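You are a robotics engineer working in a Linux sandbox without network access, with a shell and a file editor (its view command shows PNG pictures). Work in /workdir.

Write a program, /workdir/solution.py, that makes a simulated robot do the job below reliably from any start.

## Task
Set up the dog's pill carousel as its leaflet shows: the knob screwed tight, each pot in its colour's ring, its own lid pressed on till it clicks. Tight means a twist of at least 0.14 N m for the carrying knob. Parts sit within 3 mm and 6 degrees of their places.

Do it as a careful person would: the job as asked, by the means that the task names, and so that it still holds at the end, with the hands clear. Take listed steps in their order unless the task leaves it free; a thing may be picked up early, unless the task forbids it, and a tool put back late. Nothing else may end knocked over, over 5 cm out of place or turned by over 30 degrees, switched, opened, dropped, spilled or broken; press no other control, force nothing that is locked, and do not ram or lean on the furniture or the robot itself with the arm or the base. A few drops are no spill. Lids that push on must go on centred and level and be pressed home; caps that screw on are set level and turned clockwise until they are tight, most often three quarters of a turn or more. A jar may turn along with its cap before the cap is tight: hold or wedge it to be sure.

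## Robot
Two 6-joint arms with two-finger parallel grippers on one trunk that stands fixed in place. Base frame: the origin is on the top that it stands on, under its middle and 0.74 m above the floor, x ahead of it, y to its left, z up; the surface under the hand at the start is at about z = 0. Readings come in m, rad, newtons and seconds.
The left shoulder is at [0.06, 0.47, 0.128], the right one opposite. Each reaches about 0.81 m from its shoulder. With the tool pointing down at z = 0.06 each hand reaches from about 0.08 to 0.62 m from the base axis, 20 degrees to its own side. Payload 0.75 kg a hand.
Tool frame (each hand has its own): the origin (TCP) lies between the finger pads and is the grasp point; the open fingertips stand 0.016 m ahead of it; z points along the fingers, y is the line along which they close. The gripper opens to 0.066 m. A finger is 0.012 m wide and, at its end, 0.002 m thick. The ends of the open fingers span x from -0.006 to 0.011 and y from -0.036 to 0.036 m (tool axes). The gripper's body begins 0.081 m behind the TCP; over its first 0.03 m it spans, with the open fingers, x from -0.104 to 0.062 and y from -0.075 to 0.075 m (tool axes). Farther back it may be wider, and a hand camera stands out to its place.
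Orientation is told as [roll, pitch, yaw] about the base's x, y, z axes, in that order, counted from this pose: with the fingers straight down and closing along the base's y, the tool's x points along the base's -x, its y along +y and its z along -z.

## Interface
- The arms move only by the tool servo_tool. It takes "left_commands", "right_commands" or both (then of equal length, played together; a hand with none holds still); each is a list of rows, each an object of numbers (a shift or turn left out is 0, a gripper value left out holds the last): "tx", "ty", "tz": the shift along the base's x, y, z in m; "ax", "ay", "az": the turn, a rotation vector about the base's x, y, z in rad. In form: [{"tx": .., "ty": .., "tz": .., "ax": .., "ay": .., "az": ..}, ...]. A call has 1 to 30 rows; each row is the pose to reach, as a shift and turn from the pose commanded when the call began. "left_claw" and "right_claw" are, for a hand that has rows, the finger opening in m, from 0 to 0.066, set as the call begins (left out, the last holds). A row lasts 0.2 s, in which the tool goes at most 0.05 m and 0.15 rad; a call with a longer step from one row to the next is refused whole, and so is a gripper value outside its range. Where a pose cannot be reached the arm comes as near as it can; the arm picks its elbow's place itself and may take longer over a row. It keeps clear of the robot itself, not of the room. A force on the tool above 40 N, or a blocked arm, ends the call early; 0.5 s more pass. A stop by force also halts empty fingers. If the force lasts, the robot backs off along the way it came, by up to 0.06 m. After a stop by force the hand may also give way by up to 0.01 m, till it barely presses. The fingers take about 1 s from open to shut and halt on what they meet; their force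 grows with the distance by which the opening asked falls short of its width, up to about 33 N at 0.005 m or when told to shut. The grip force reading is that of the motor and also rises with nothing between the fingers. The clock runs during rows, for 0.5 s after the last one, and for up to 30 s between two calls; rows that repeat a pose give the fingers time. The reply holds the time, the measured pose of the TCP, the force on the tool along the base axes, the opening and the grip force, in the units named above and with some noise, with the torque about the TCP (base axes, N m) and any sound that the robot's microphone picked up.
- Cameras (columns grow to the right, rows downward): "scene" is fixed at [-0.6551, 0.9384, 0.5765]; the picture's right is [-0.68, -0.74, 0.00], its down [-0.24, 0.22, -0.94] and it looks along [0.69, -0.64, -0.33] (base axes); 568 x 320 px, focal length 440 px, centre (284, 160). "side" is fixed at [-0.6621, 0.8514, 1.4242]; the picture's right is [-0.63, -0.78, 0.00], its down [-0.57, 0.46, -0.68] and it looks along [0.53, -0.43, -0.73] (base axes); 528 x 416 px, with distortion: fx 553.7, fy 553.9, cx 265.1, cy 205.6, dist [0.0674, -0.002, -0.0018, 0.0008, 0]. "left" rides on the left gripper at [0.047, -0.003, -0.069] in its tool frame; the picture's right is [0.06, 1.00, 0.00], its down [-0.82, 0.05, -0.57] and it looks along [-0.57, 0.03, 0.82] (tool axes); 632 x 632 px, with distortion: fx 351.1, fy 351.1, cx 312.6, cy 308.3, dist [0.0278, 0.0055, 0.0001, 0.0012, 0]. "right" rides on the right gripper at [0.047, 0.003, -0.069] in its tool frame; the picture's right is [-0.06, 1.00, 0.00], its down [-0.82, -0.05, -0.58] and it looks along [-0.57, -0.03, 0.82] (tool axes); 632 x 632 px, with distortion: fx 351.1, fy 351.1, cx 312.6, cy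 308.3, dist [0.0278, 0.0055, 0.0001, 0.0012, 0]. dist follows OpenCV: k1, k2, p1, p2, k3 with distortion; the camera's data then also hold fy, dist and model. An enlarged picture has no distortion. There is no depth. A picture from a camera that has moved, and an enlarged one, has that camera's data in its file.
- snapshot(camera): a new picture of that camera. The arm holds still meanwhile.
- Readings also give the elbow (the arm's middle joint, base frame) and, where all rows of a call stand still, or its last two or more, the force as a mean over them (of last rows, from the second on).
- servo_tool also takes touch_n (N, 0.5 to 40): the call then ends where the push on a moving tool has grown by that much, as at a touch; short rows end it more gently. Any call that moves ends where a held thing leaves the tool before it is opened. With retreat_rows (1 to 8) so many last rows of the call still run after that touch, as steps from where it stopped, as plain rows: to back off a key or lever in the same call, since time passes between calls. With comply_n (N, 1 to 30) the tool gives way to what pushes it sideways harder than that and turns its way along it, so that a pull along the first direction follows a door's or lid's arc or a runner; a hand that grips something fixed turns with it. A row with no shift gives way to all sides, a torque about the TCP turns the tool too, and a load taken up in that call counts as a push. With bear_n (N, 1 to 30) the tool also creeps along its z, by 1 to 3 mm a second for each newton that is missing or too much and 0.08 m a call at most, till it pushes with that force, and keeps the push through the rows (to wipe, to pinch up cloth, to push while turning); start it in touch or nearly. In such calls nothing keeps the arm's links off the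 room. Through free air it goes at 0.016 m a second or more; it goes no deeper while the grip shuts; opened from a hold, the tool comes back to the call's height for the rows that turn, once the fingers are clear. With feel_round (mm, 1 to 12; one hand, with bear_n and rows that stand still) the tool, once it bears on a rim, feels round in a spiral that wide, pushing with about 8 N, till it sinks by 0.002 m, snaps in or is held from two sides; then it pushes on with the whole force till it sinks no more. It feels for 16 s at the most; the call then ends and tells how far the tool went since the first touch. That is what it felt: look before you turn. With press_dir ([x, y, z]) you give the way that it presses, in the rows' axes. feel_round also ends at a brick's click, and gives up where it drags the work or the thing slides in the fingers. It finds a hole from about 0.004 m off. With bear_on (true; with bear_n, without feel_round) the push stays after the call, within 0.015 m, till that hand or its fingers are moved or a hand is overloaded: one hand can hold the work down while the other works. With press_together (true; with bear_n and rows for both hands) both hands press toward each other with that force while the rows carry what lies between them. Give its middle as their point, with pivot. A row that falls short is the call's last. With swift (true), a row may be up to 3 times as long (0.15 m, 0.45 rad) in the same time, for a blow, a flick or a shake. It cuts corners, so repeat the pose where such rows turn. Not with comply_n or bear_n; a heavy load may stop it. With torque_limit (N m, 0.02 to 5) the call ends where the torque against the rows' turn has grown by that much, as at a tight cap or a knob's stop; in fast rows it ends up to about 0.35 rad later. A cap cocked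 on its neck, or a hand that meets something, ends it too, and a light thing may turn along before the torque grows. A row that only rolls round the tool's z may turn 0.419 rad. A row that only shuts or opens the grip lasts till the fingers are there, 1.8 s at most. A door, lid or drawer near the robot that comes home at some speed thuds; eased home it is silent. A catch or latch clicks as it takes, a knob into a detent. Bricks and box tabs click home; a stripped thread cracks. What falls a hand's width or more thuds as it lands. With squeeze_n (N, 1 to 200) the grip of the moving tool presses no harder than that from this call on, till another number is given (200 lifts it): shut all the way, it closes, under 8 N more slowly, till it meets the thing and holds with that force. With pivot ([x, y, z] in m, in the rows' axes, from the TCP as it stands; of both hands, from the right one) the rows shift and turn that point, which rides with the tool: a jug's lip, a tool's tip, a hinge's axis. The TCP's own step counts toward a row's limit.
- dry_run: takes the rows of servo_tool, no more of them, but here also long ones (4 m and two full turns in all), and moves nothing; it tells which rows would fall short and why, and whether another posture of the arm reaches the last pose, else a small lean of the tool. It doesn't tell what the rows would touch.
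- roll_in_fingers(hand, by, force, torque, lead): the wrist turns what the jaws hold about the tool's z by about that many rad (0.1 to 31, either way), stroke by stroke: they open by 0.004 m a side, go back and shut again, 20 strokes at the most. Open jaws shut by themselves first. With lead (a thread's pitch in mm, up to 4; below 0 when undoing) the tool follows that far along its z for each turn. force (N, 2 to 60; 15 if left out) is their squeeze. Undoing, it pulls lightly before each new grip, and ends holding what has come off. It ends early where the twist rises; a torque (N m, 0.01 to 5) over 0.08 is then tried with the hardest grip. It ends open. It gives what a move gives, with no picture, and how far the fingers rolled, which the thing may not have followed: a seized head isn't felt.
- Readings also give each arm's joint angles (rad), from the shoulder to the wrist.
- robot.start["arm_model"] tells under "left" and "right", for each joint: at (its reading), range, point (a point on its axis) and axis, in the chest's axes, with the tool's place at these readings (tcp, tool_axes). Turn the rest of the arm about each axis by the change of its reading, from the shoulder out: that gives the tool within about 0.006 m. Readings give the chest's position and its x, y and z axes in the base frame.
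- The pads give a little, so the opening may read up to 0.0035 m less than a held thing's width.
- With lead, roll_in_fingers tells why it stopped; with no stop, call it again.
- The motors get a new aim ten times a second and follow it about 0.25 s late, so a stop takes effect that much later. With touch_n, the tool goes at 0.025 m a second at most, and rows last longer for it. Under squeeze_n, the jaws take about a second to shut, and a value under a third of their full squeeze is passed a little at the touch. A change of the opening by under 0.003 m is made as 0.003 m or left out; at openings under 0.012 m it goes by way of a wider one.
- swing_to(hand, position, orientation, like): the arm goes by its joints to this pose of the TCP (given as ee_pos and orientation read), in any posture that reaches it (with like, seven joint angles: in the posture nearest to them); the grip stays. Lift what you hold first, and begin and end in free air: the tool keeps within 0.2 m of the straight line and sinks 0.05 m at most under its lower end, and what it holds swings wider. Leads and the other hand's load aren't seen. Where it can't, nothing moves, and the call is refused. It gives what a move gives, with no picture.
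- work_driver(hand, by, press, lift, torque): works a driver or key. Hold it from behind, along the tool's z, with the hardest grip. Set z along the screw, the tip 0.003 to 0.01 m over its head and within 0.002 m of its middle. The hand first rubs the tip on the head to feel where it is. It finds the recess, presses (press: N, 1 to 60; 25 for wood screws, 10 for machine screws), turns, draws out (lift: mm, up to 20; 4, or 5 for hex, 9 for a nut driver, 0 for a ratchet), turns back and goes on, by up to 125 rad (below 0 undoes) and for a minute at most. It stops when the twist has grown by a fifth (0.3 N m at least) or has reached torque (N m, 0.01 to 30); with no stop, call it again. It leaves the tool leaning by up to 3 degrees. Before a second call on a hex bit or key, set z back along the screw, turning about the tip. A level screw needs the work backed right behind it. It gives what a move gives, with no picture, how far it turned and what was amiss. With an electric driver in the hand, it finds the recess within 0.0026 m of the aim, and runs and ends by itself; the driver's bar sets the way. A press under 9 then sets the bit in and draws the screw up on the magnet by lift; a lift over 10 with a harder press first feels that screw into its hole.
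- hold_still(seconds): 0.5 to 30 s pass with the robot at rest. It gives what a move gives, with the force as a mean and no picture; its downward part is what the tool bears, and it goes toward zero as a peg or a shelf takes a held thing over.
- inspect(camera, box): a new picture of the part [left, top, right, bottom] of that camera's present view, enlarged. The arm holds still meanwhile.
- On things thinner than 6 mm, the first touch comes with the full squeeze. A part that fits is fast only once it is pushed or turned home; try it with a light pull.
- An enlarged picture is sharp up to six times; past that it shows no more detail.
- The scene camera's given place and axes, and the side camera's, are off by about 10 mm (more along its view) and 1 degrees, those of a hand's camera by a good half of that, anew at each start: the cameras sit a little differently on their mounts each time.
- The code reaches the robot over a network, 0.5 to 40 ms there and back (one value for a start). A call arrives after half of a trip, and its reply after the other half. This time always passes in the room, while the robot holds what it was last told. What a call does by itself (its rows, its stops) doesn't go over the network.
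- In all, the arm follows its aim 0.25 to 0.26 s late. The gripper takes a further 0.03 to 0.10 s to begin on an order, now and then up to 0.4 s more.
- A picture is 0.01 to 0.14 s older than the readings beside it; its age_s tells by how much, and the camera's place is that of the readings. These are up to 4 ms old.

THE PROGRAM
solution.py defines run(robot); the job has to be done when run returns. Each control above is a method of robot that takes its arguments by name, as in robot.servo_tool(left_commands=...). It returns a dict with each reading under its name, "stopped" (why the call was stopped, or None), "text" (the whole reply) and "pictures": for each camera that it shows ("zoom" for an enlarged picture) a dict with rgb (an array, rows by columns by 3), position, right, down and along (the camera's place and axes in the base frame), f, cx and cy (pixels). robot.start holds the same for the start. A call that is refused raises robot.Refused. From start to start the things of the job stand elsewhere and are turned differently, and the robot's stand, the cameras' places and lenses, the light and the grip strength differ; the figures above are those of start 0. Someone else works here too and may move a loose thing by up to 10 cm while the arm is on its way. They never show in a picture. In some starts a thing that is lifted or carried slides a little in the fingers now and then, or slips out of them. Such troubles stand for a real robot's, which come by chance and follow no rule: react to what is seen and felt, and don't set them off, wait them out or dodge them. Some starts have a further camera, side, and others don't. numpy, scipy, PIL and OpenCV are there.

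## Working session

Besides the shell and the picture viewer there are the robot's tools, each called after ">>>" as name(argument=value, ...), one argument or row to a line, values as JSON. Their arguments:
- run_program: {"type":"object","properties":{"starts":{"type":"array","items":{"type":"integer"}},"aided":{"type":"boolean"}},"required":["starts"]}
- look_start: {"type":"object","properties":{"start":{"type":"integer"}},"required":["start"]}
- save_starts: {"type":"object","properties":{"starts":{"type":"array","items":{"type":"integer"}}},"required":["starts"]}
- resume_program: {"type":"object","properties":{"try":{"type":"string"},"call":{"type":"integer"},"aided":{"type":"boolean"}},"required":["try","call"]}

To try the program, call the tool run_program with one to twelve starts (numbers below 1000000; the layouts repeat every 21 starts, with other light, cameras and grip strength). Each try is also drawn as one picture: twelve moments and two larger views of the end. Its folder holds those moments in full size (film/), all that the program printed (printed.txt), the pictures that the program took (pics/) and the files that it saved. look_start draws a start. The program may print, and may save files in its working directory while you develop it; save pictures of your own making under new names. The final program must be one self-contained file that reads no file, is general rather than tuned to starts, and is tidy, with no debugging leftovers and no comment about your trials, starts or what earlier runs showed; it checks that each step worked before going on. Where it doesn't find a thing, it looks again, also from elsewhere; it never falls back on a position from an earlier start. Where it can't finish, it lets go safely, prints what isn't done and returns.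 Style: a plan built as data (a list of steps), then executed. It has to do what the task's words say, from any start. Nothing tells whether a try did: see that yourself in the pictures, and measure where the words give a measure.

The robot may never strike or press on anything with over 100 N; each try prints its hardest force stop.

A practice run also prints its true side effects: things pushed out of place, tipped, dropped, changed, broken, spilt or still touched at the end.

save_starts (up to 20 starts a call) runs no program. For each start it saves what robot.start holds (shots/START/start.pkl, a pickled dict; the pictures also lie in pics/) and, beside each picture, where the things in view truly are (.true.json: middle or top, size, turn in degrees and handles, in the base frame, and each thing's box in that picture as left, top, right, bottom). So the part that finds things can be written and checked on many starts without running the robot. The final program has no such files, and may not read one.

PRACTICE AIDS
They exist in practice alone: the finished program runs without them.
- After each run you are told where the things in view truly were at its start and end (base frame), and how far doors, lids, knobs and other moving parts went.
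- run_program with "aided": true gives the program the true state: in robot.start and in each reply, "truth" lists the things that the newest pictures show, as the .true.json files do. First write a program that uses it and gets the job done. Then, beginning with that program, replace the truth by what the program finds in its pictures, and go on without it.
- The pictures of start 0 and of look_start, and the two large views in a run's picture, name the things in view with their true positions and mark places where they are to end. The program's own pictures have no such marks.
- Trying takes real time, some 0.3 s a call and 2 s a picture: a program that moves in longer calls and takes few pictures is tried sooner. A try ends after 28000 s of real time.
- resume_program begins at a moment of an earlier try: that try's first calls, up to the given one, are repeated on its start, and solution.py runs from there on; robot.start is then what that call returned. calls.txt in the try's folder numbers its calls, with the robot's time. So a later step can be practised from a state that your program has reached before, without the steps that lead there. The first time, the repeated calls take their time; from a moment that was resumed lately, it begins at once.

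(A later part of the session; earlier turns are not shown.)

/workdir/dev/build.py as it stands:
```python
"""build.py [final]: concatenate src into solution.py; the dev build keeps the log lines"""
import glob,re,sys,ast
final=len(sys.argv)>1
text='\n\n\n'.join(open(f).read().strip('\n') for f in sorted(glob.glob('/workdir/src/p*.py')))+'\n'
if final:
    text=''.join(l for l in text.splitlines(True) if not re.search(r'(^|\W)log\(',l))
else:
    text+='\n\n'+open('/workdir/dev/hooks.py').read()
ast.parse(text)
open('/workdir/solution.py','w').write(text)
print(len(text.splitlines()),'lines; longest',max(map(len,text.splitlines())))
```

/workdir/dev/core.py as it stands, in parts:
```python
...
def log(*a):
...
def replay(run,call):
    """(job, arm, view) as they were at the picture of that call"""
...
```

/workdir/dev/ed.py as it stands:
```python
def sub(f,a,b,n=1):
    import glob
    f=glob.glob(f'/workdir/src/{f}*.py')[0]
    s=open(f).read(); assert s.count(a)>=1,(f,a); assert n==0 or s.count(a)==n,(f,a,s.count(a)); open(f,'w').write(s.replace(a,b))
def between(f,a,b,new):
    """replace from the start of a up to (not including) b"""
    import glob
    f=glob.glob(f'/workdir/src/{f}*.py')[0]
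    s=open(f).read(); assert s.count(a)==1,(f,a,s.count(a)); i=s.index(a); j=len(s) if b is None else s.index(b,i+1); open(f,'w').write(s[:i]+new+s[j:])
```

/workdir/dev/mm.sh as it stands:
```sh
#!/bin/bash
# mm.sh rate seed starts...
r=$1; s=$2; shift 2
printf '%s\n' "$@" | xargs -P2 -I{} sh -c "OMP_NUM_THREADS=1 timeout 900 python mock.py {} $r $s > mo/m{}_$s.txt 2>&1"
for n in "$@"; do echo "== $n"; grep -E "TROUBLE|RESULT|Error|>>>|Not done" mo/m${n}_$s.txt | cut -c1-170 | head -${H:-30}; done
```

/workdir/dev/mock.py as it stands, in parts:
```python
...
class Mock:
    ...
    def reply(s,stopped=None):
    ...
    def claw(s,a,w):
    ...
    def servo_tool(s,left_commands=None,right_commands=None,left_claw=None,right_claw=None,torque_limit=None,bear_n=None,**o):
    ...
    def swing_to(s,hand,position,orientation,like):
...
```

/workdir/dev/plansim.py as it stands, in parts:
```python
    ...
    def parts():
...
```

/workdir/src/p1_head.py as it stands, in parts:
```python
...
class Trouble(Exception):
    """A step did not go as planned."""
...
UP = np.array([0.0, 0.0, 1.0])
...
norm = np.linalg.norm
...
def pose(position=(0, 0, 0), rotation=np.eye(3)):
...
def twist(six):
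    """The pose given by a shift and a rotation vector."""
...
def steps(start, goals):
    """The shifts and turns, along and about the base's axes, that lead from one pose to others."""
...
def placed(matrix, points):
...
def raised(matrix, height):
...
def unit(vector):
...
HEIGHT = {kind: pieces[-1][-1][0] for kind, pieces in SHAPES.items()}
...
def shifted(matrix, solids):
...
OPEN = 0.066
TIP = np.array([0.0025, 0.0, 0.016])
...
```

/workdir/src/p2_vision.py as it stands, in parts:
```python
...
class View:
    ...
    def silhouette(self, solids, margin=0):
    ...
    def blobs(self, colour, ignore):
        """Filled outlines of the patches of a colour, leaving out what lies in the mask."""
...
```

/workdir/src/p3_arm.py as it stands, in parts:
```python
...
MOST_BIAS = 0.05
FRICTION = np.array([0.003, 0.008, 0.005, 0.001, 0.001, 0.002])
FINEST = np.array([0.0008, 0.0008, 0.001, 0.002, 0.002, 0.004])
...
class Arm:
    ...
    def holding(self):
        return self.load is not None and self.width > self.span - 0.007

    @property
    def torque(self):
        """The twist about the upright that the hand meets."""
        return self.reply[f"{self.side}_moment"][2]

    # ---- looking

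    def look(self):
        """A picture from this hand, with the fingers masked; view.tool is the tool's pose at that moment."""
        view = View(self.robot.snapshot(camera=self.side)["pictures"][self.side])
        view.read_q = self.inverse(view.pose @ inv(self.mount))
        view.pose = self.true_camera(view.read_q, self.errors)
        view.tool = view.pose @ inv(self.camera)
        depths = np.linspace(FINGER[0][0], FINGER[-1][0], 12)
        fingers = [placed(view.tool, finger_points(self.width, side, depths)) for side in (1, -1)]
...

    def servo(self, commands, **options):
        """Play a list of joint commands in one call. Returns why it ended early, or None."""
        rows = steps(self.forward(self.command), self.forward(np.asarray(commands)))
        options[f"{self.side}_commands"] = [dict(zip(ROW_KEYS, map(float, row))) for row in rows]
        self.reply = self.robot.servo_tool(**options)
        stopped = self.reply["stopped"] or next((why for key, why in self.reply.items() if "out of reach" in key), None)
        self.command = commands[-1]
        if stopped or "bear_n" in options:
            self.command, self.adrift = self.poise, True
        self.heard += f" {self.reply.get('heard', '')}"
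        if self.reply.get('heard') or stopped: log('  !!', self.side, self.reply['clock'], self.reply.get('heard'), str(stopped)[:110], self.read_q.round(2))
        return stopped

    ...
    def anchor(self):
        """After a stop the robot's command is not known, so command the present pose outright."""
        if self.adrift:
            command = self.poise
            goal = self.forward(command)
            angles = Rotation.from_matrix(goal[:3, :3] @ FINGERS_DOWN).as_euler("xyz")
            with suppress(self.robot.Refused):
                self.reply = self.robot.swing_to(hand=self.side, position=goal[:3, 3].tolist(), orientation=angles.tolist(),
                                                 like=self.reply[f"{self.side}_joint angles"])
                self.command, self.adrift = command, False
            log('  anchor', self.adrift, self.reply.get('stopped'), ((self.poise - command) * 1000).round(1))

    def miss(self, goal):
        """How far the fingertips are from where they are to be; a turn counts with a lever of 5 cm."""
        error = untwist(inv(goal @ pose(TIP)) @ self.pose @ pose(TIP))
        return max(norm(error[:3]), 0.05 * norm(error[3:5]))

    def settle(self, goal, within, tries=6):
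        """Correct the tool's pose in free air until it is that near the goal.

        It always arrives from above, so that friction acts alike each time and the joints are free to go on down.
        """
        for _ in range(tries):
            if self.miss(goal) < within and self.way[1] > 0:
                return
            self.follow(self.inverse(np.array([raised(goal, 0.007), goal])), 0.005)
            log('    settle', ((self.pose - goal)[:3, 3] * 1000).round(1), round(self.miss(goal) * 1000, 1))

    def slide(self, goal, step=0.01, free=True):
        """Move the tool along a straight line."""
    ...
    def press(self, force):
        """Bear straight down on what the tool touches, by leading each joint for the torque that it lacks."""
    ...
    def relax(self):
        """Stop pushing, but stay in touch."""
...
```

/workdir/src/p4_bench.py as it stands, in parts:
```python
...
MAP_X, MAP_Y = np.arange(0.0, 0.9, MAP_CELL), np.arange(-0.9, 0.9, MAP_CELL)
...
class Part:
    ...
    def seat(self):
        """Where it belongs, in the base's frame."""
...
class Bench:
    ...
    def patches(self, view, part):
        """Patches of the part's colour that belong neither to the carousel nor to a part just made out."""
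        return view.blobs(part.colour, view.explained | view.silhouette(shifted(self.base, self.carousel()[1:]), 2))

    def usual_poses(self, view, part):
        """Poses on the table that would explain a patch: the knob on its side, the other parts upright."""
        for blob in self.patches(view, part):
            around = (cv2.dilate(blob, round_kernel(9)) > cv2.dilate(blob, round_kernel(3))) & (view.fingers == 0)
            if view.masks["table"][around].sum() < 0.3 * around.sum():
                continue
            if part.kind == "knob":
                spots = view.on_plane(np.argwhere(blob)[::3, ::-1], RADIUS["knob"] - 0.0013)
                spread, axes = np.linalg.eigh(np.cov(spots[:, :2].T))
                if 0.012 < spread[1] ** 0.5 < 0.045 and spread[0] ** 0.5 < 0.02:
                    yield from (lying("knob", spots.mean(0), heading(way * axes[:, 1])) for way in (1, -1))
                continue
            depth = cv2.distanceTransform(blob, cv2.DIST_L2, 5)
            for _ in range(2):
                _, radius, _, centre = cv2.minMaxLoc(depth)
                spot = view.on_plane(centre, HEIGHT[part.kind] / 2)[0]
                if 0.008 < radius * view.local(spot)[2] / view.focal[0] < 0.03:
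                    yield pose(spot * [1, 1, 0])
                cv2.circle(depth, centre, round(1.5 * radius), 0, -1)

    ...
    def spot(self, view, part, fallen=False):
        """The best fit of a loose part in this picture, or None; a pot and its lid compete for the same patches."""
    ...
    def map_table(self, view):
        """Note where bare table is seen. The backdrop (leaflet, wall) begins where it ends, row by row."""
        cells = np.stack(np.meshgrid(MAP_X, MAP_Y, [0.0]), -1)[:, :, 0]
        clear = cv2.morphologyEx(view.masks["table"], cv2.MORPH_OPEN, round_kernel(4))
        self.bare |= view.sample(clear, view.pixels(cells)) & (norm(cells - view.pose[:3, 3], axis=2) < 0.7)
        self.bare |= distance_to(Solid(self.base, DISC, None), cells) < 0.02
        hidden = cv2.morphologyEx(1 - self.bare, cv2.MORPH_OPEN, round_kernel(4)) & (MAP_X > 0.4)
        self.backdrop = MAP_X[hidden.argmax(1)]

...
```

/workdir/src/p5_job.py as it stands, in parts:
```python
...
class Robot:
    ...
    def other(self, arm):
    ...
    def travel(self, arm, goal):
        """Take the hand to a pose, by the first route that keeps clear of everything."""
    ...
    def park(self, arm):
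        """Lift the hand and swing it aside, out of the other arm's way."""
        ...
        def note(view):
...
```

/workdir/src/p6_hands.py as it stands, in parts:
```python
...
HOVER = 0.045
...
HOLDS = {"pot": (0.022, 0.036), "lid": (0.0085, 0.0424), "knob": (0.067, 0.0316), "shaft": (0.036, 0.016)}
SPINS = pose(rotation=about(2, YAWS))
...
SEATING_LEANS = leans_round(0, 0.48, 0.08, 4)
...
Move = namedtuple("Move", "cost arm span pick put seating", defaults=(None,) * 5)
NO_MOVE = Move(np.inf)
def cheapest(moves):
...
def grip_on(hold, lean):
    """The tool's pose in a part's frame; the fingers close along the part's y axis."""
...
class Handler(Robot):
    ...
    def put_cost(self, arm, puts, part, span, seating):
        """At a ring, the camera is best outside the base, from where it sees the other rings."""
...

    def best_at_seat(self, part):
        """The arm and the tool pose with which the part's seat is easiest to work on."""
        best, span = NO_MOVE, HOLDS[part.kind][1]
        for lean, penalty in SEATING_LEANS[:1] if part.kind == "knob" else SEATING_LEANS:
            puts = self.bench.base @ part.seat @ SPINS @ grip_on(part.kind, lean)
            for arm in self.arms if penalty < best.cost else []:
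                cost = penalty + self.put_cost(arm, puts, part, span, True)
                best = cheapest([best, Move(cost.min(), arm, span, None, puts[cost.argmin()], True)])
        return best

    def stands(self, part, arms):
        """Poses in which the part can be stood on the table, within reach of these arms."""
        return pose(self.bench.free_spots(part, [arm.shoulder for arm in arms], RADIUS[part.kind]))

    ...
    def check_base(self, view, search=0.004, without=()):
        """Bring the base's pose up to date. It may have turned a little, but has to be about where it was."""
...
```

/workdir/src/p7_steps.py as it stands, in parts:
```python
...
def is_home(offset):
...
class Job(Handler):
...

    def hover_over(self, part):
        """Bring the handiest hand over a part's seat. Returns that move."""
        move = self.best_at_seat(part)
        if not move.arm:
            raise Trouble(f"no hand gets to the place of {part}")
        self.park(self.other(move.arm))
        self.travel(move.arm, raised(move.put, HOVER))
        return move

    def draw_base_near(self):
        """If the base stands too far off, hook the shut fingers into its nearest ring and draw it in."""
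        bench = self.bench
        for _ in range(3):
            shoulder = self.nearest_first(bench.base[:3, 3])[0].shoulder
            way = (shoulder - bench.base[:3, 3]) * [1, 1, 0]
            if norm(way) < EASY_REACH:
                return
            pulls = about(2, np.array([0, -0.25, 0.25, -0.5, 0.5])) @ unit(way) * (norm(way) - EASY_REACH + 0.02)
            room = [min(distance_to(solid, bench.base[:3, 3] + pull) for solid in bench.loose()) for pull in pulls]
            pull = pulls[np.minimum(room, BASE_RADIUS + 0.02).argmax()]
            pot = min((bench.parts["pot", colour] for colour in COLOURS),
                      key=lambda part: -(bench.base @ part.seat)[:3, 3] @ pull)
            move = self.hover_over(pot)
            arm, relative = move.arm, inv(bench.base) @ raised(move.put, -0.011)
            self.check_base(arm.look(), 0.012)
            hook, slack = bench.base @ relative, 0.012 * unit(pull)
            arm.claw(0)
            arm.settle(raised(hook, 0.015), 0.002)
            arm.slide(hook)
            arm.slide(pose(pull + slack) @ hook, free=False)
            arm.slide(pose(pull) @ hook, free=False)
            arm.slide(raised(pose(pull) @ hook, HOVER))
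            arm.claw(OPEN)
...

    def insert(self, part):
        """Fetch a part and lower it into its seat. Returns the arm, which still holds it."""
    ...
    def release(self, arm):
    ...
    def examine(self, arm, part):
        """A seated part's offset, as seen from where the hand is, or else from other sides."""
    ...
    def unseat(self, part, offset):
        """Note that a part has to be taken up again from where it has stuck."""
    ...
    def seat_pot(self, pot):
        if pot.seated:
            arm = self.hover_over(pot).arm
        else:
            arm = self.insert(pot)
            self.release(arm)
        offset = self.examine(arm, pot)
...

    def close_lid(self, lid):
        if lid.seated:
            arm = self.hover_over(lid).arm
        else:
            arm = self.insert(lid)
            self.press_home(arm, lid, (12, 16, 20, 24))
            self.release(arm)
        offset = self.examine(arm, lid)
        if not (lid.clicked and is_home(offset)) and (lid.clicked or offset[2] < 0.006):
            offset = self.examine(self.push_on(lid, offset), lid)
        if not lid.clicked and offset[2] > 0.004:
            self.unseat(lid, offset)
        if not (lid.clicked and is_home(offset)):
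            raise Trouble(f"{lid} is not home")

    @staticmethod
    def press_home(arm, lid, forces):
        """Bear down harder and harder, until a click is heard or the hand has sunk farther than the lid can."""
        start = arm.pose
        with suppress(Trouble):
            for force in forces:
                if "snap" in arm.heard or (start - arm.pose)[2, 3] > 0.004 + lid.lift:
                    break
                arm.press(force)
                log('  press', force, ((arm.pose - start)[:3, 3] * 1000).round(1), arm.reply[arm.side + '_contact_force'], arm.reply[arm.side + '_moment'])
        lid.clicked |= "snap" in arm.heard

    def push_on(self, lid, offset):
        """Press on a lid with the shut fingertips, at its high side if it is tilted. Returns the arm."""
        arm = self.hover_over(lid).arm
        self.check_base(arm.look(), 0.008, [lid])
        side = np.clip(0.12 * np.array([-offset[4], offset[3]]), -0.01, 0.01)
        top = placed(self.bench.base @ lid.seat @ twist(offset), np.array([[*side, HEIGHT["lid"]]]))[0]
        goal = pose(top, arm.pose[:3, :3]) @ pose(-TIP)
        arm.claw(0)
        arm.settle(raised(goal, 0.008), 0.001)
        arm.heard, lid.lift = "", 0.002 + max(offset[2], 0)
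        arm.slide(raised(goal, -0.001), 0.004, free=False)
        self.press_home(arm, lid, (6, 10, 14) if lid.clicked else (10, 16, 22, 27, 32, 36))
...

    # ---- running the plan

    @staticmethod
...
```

View /workdir/dev/t.png

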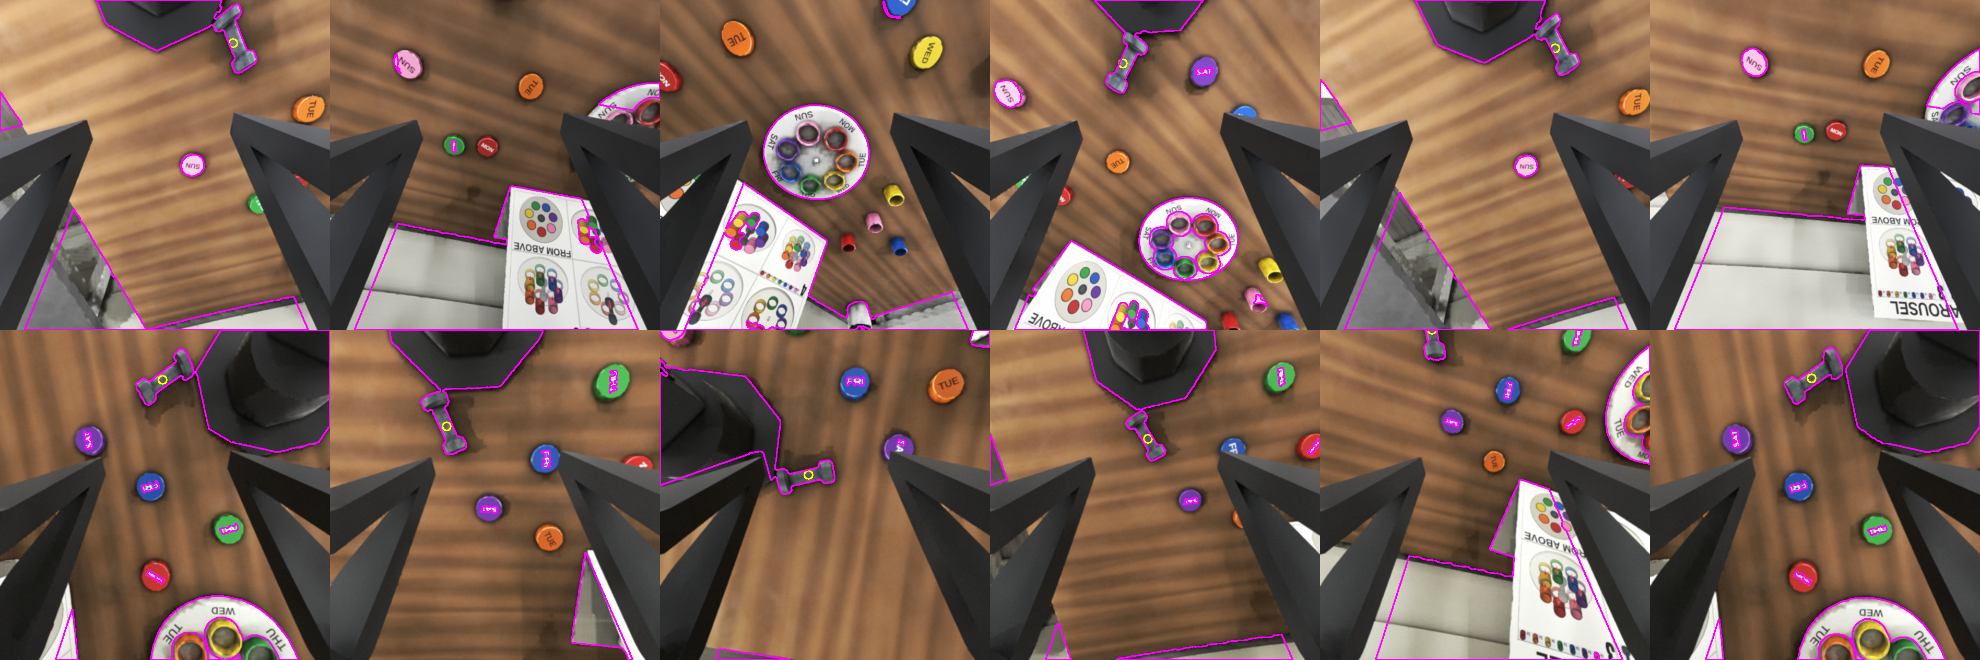

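```bash
cd /workdir/dev; grep -h -B3 -E "left the tool|has slipped" ../runs/0{26,27,29,30}_*/out.txt | grep -vE "^--|settle" | cut -c1-150 | head -40
cat > e33.py <<'EOF'
from ed import *
between('p4','''        """Patches of the part's colour that belong''','''    def usual_poses''','''        """Patches of the part's colour that belong neither to the robot or the carousel, nor to a part just made out."""
        carousel = self.carousel()[0 if part.kind == "knob" else 1:]
        known = view.silhouette(shifted(self.base, carousel), 2) | view.silhouette(self.fixtures, 4)
        return view.blobs(part.colour, view.explained | known)

''')
sub('p4','''        self.backdrop = MAP_X[hidden.argmax(1)]''','''        self.backdrop = np.where(hidden.any(1), MAP_X[hidden.argmax(1)], MAP_X[-1])''')
sub('p3','[raised(goal, 0.007), goal])), 0.005)','[raised(goal, 0.018), goal])), 0.006)')
sub('p3','FRICTION = np.array([0.003, 0.008, 0.005,','FRICTION = np.array([0.003, 0.01, 0.006,')
between('p3','''        """How far the fingertips are from where''','''    def settle''','''        """How far the fingertips are from where they are to be; height counts less, a turn with a lever of 5 cm."""
        error = steps(goal @ pose(TIP), (self.pose @ pose(TIP))[None])[0]
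        return max(norm(error[:3] * [1, 1, 0.5]), 0.05 * norm(error[3:5]))

''')
sub('p3','''        self.reply = self.robot.servo_tool(**options)
''','''        self.note(self.robot.servo_tool(**options))
''')
sub('p3','''        self.heard += f" {self.reply.get('heard', '')}"
''','')
sub('p3','''    def servo(self, commands''','''    def note(self, reply):
        self.reply = reply
        self.heard += f" {reply.get('heard', '')}"

    def servo(self, commands''')
sub('p3','''                self.reply = self.robot.swing_to(hand=self.side, position=goal[:3, 3].tolist(), orientation=angles.tolist(),
                                                 like=self.reply[f"{self.side}_joint angles"])''','''                self.note(self.robot.swing_to(hand=self.side, position=goal[:3, 3].tolist(), orientation=angles.tolist(),
                                              like=self.reply[f"{self.side}_joint angles"]))''')
# --- pushing with shut fingers
between('p6','''    def best_at_seat(self''','''    def stands(self''','''    def best_at_seat(self, part, shut=False):
        """The arm and the tool pose from which the part's seat is easiest to work on: in a grip, or with shut fingers."""
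        best, span = NO_MOVE, 0 if shut else HOLDS[part.kind][1]
        for lean, penalty in SEATING_LEANS[:1] if part.kind == "knob" else SEATING_LEANS:
            puts = self.bench.base @ raised(part.seat, 0.02 * shut) @ SPINS @ grip_on(part.kind, lean)
            for arm in self.arms if penalty < best.cost else []:
                cost = penalty + self.put_cost(arm, puts, part, span, True)
                best = cheapest([best, Move(cost.min(), arm, span, None, puts[cost.argmin()], True)])
        return best

''')
between('p7','''    def hover_over(self''','''    def draw_base_near''','''    def hover_over(self, part):
        """Bring the handiest hand over a part's seat. Returns its arm."""
        move = self.best_at_seat(part, shut=True)
        if not move.arm:
            raise Trouble(f"no hand gets to the place of {part}")
        self.park(self.other(move.arm))
        self.travel(move.arm, raised(move.put, 0.035))
        return move.arm

''')
between('p7','''            move = self.hover_over(pot)
''','''            arm.claw(0)
            arm.settle(raised(hook''','''            arm = self.hover_over(pot)
            self.check_base(arm.look(), 0.012)
            hook, slack = arm.tips_at((bench.base @ pot.seat)[:3, 3] + UP * 0.005), 0.012 * unit(pull)
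''')
sub('p3','''    # ---- looking
''','''    def tips_at(self, point):
        """The tool pose, turned as it is now, that has the fingertips at a point."""
        return pose(point, self.pose[:3, :3]) @ pose(-TIP)

    # ---- looking
''')
sub('p7','''            arm = self.hover_over(pot).arm
''','''            arm = self.hover_over(pot)
''')
between('p7','''    def close_lid(self''','''    # ---- running the plan''','''    def close_lid(self, lid):
        if lid.seated:
            arm = self.hover_over(lid)
        else:
            arm = self.insert(lid)
            self.release(arm)
            lid.clicked = "snap" in arm.heard
        offset = self.examine(arm, lid)
        if not (lid.clicked and is_home(offset)) and (lid.clicked or offset[2] < 0.006):
            offset = self.examine(self.push_on(lid, offset), lid)
        if not lid.clicked and offset[2] > 0.004:
            self.unseat(lid, offset)
        if not (lid.clicked and is_home(offset)):
            raise Trouble(f"{lid} is not home")

    def push_on(self, lid, offset):
        """Press on a lid with the shut fingertips, at its high side if it is tilted, until it clicks. Returns the arm."""
        arm = self.hover_over(lid)
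        self.check_base(arm.look(), 0.008, [lid])
        side = np.clip(0.12 * np.array([-offset[4], offset[3]]), -0.01, 0.01)
        goal = arm.tips_at(placed(self.bench.base @ lid.seat @ twist(offset), np.array([[*side, HEIGHT["lid"]]]))[0])
        arm.claw(0)
        arm.settle(raised(goal, 0.008), 0.0015, 3)
        arm.heard = ""
        arm.slide(raised(goal, -0.001), 0.004, free=False)
        with suppress(Trouble):
            for force in (6, 10, 14) if lid.clicked else (8, 14, 20, 25, 29, 33, 36):
                arm.press(force)
                log('  press', force, ((arm.pose - goal)[:3, 3] * 1000).round(1), arm.reply[arm.side + '_contact_force'], arm.reply[arm.side + '_moment'])
                if "snap" in arm.heard or (goal - arm.pose)[2, 3] > 0.008 + max(offset[2], 0):
                    break
        arm.relax()
        lid.clicked |= "snap" in arm.heard
        arm.slide(raised(arm.pose, HOVER))
        arm.claw(OPEN)
        return arm

''')
EOF
python e33.py
cat > t.py <<'EOF'
from core import *
for run,calls in (('030_start58',(55,61,109)),('030_start50',(96,98,100,102,128))):
    for c in calls:
        R,arm,v=replay(run,c); k=R.bench.parts['knob','grey']; f=R.bench.spot(v,k)
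        print(run,c,f and (f.pose[:3,3].round(3),f.pose[:3,2].round(2),round(f.support,2)))
EOF
python t.py | grep -v pic
```

```text
  #114  refit 0.9 171 [ 0.2  0.4 -0.8  1.6  0.2 -0. ]
  at grip [ 0.5 -0.4 -0.5 -1.4 -1.1  1.9] 0.062
  #117  refit 0.93 116 [ 0.2 -1.4  0.1  2.4 -0.5 -0. ]
  !! right 264.6 None stopped in row 4 (right hand): the held thing left the tool; the commanded pose is now the measured one [ 0.14  0.19  1.83  0.04
TROUBLE screw the knob tight the right arm was stopped: stopped in row 4 (right hand): the held thing left the tool; the commanded pose is now the mea
  at grip [-0.4 -0.   0.2 -1.9 -1.5  2.5] 0.042
  #92  refit 0.87 134 [  0.2  -0.2   0.3 -12.3   0.2  -0. ]
  !! right 200.6 None stopped in row 4 (right hand): the held thing left the tool; the commanded pose is now the measured one [ 0.57  0.12  2.24 -0.34
TROUBLE screw the knob tight the right arm was stopped: stopped in row 4 (right hand): the held thing left the tool; the commanded pose is now the mea
030_start58 55 (array([ 0.16 , -0.402,  0.018]), array([ 0.98,  0.2 , -0.04]), np.float64(0.74))
030_start58 61 (array([ 0.159, -0.402,  0.018]), array([ 0.98,  0.2 , -0.04]), np.float64(0.7))
030_start58 109 (array([ 0.16 , -0.402,  0.018]), array([ 0.98,  0.2 , -0.04]), np.float64(0.78))
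030_start50 96 (array([ 0.173, -0.52 ,  0.018]), array([ 0.94,  0.33, -0.04]), np.float64(0.81))
030_start50 98 (array([ 0.172, -0.521,  0.018]), array([ 0.94,  0.34, -0.04]), np.float64(0.87))
030_start50 100 (array([ 0.17 , -0.521,  0.018]), array([ 0.94,  0.34, -0.04]), np.float64(0.87))
030_start50 102 (array([ 0.171, -0.521,  0.018]), array([ 0.94,  0.34, -0.04]), np.float64(0.81))
030_start50 128 (array([ 0.173, -0.519,  0.018]), array([ 0.94,  0.34, -0.04]), np.float64(0.85))grep: ../runs/027_*/out.txt: No such file or directory
```

```bash
cd /workdir/dev; H=8 ./mm.sh 0.03 2 18 7; cd ..; python dev/build.py; python -c "import solution"
```

```text
== 18
RESULT ['18', '0.03', '2'] [] 1163 54
== 7
>>> drop the pink lid up [ 0.242 -0.327  0.141]
TROUBLE press the pink lid on the pink lid has slipped 754.4 
>>> slide the green lid
RESULT ['7', '0.03', '2'] [] 1072 52
1874 lines; longest 342
```

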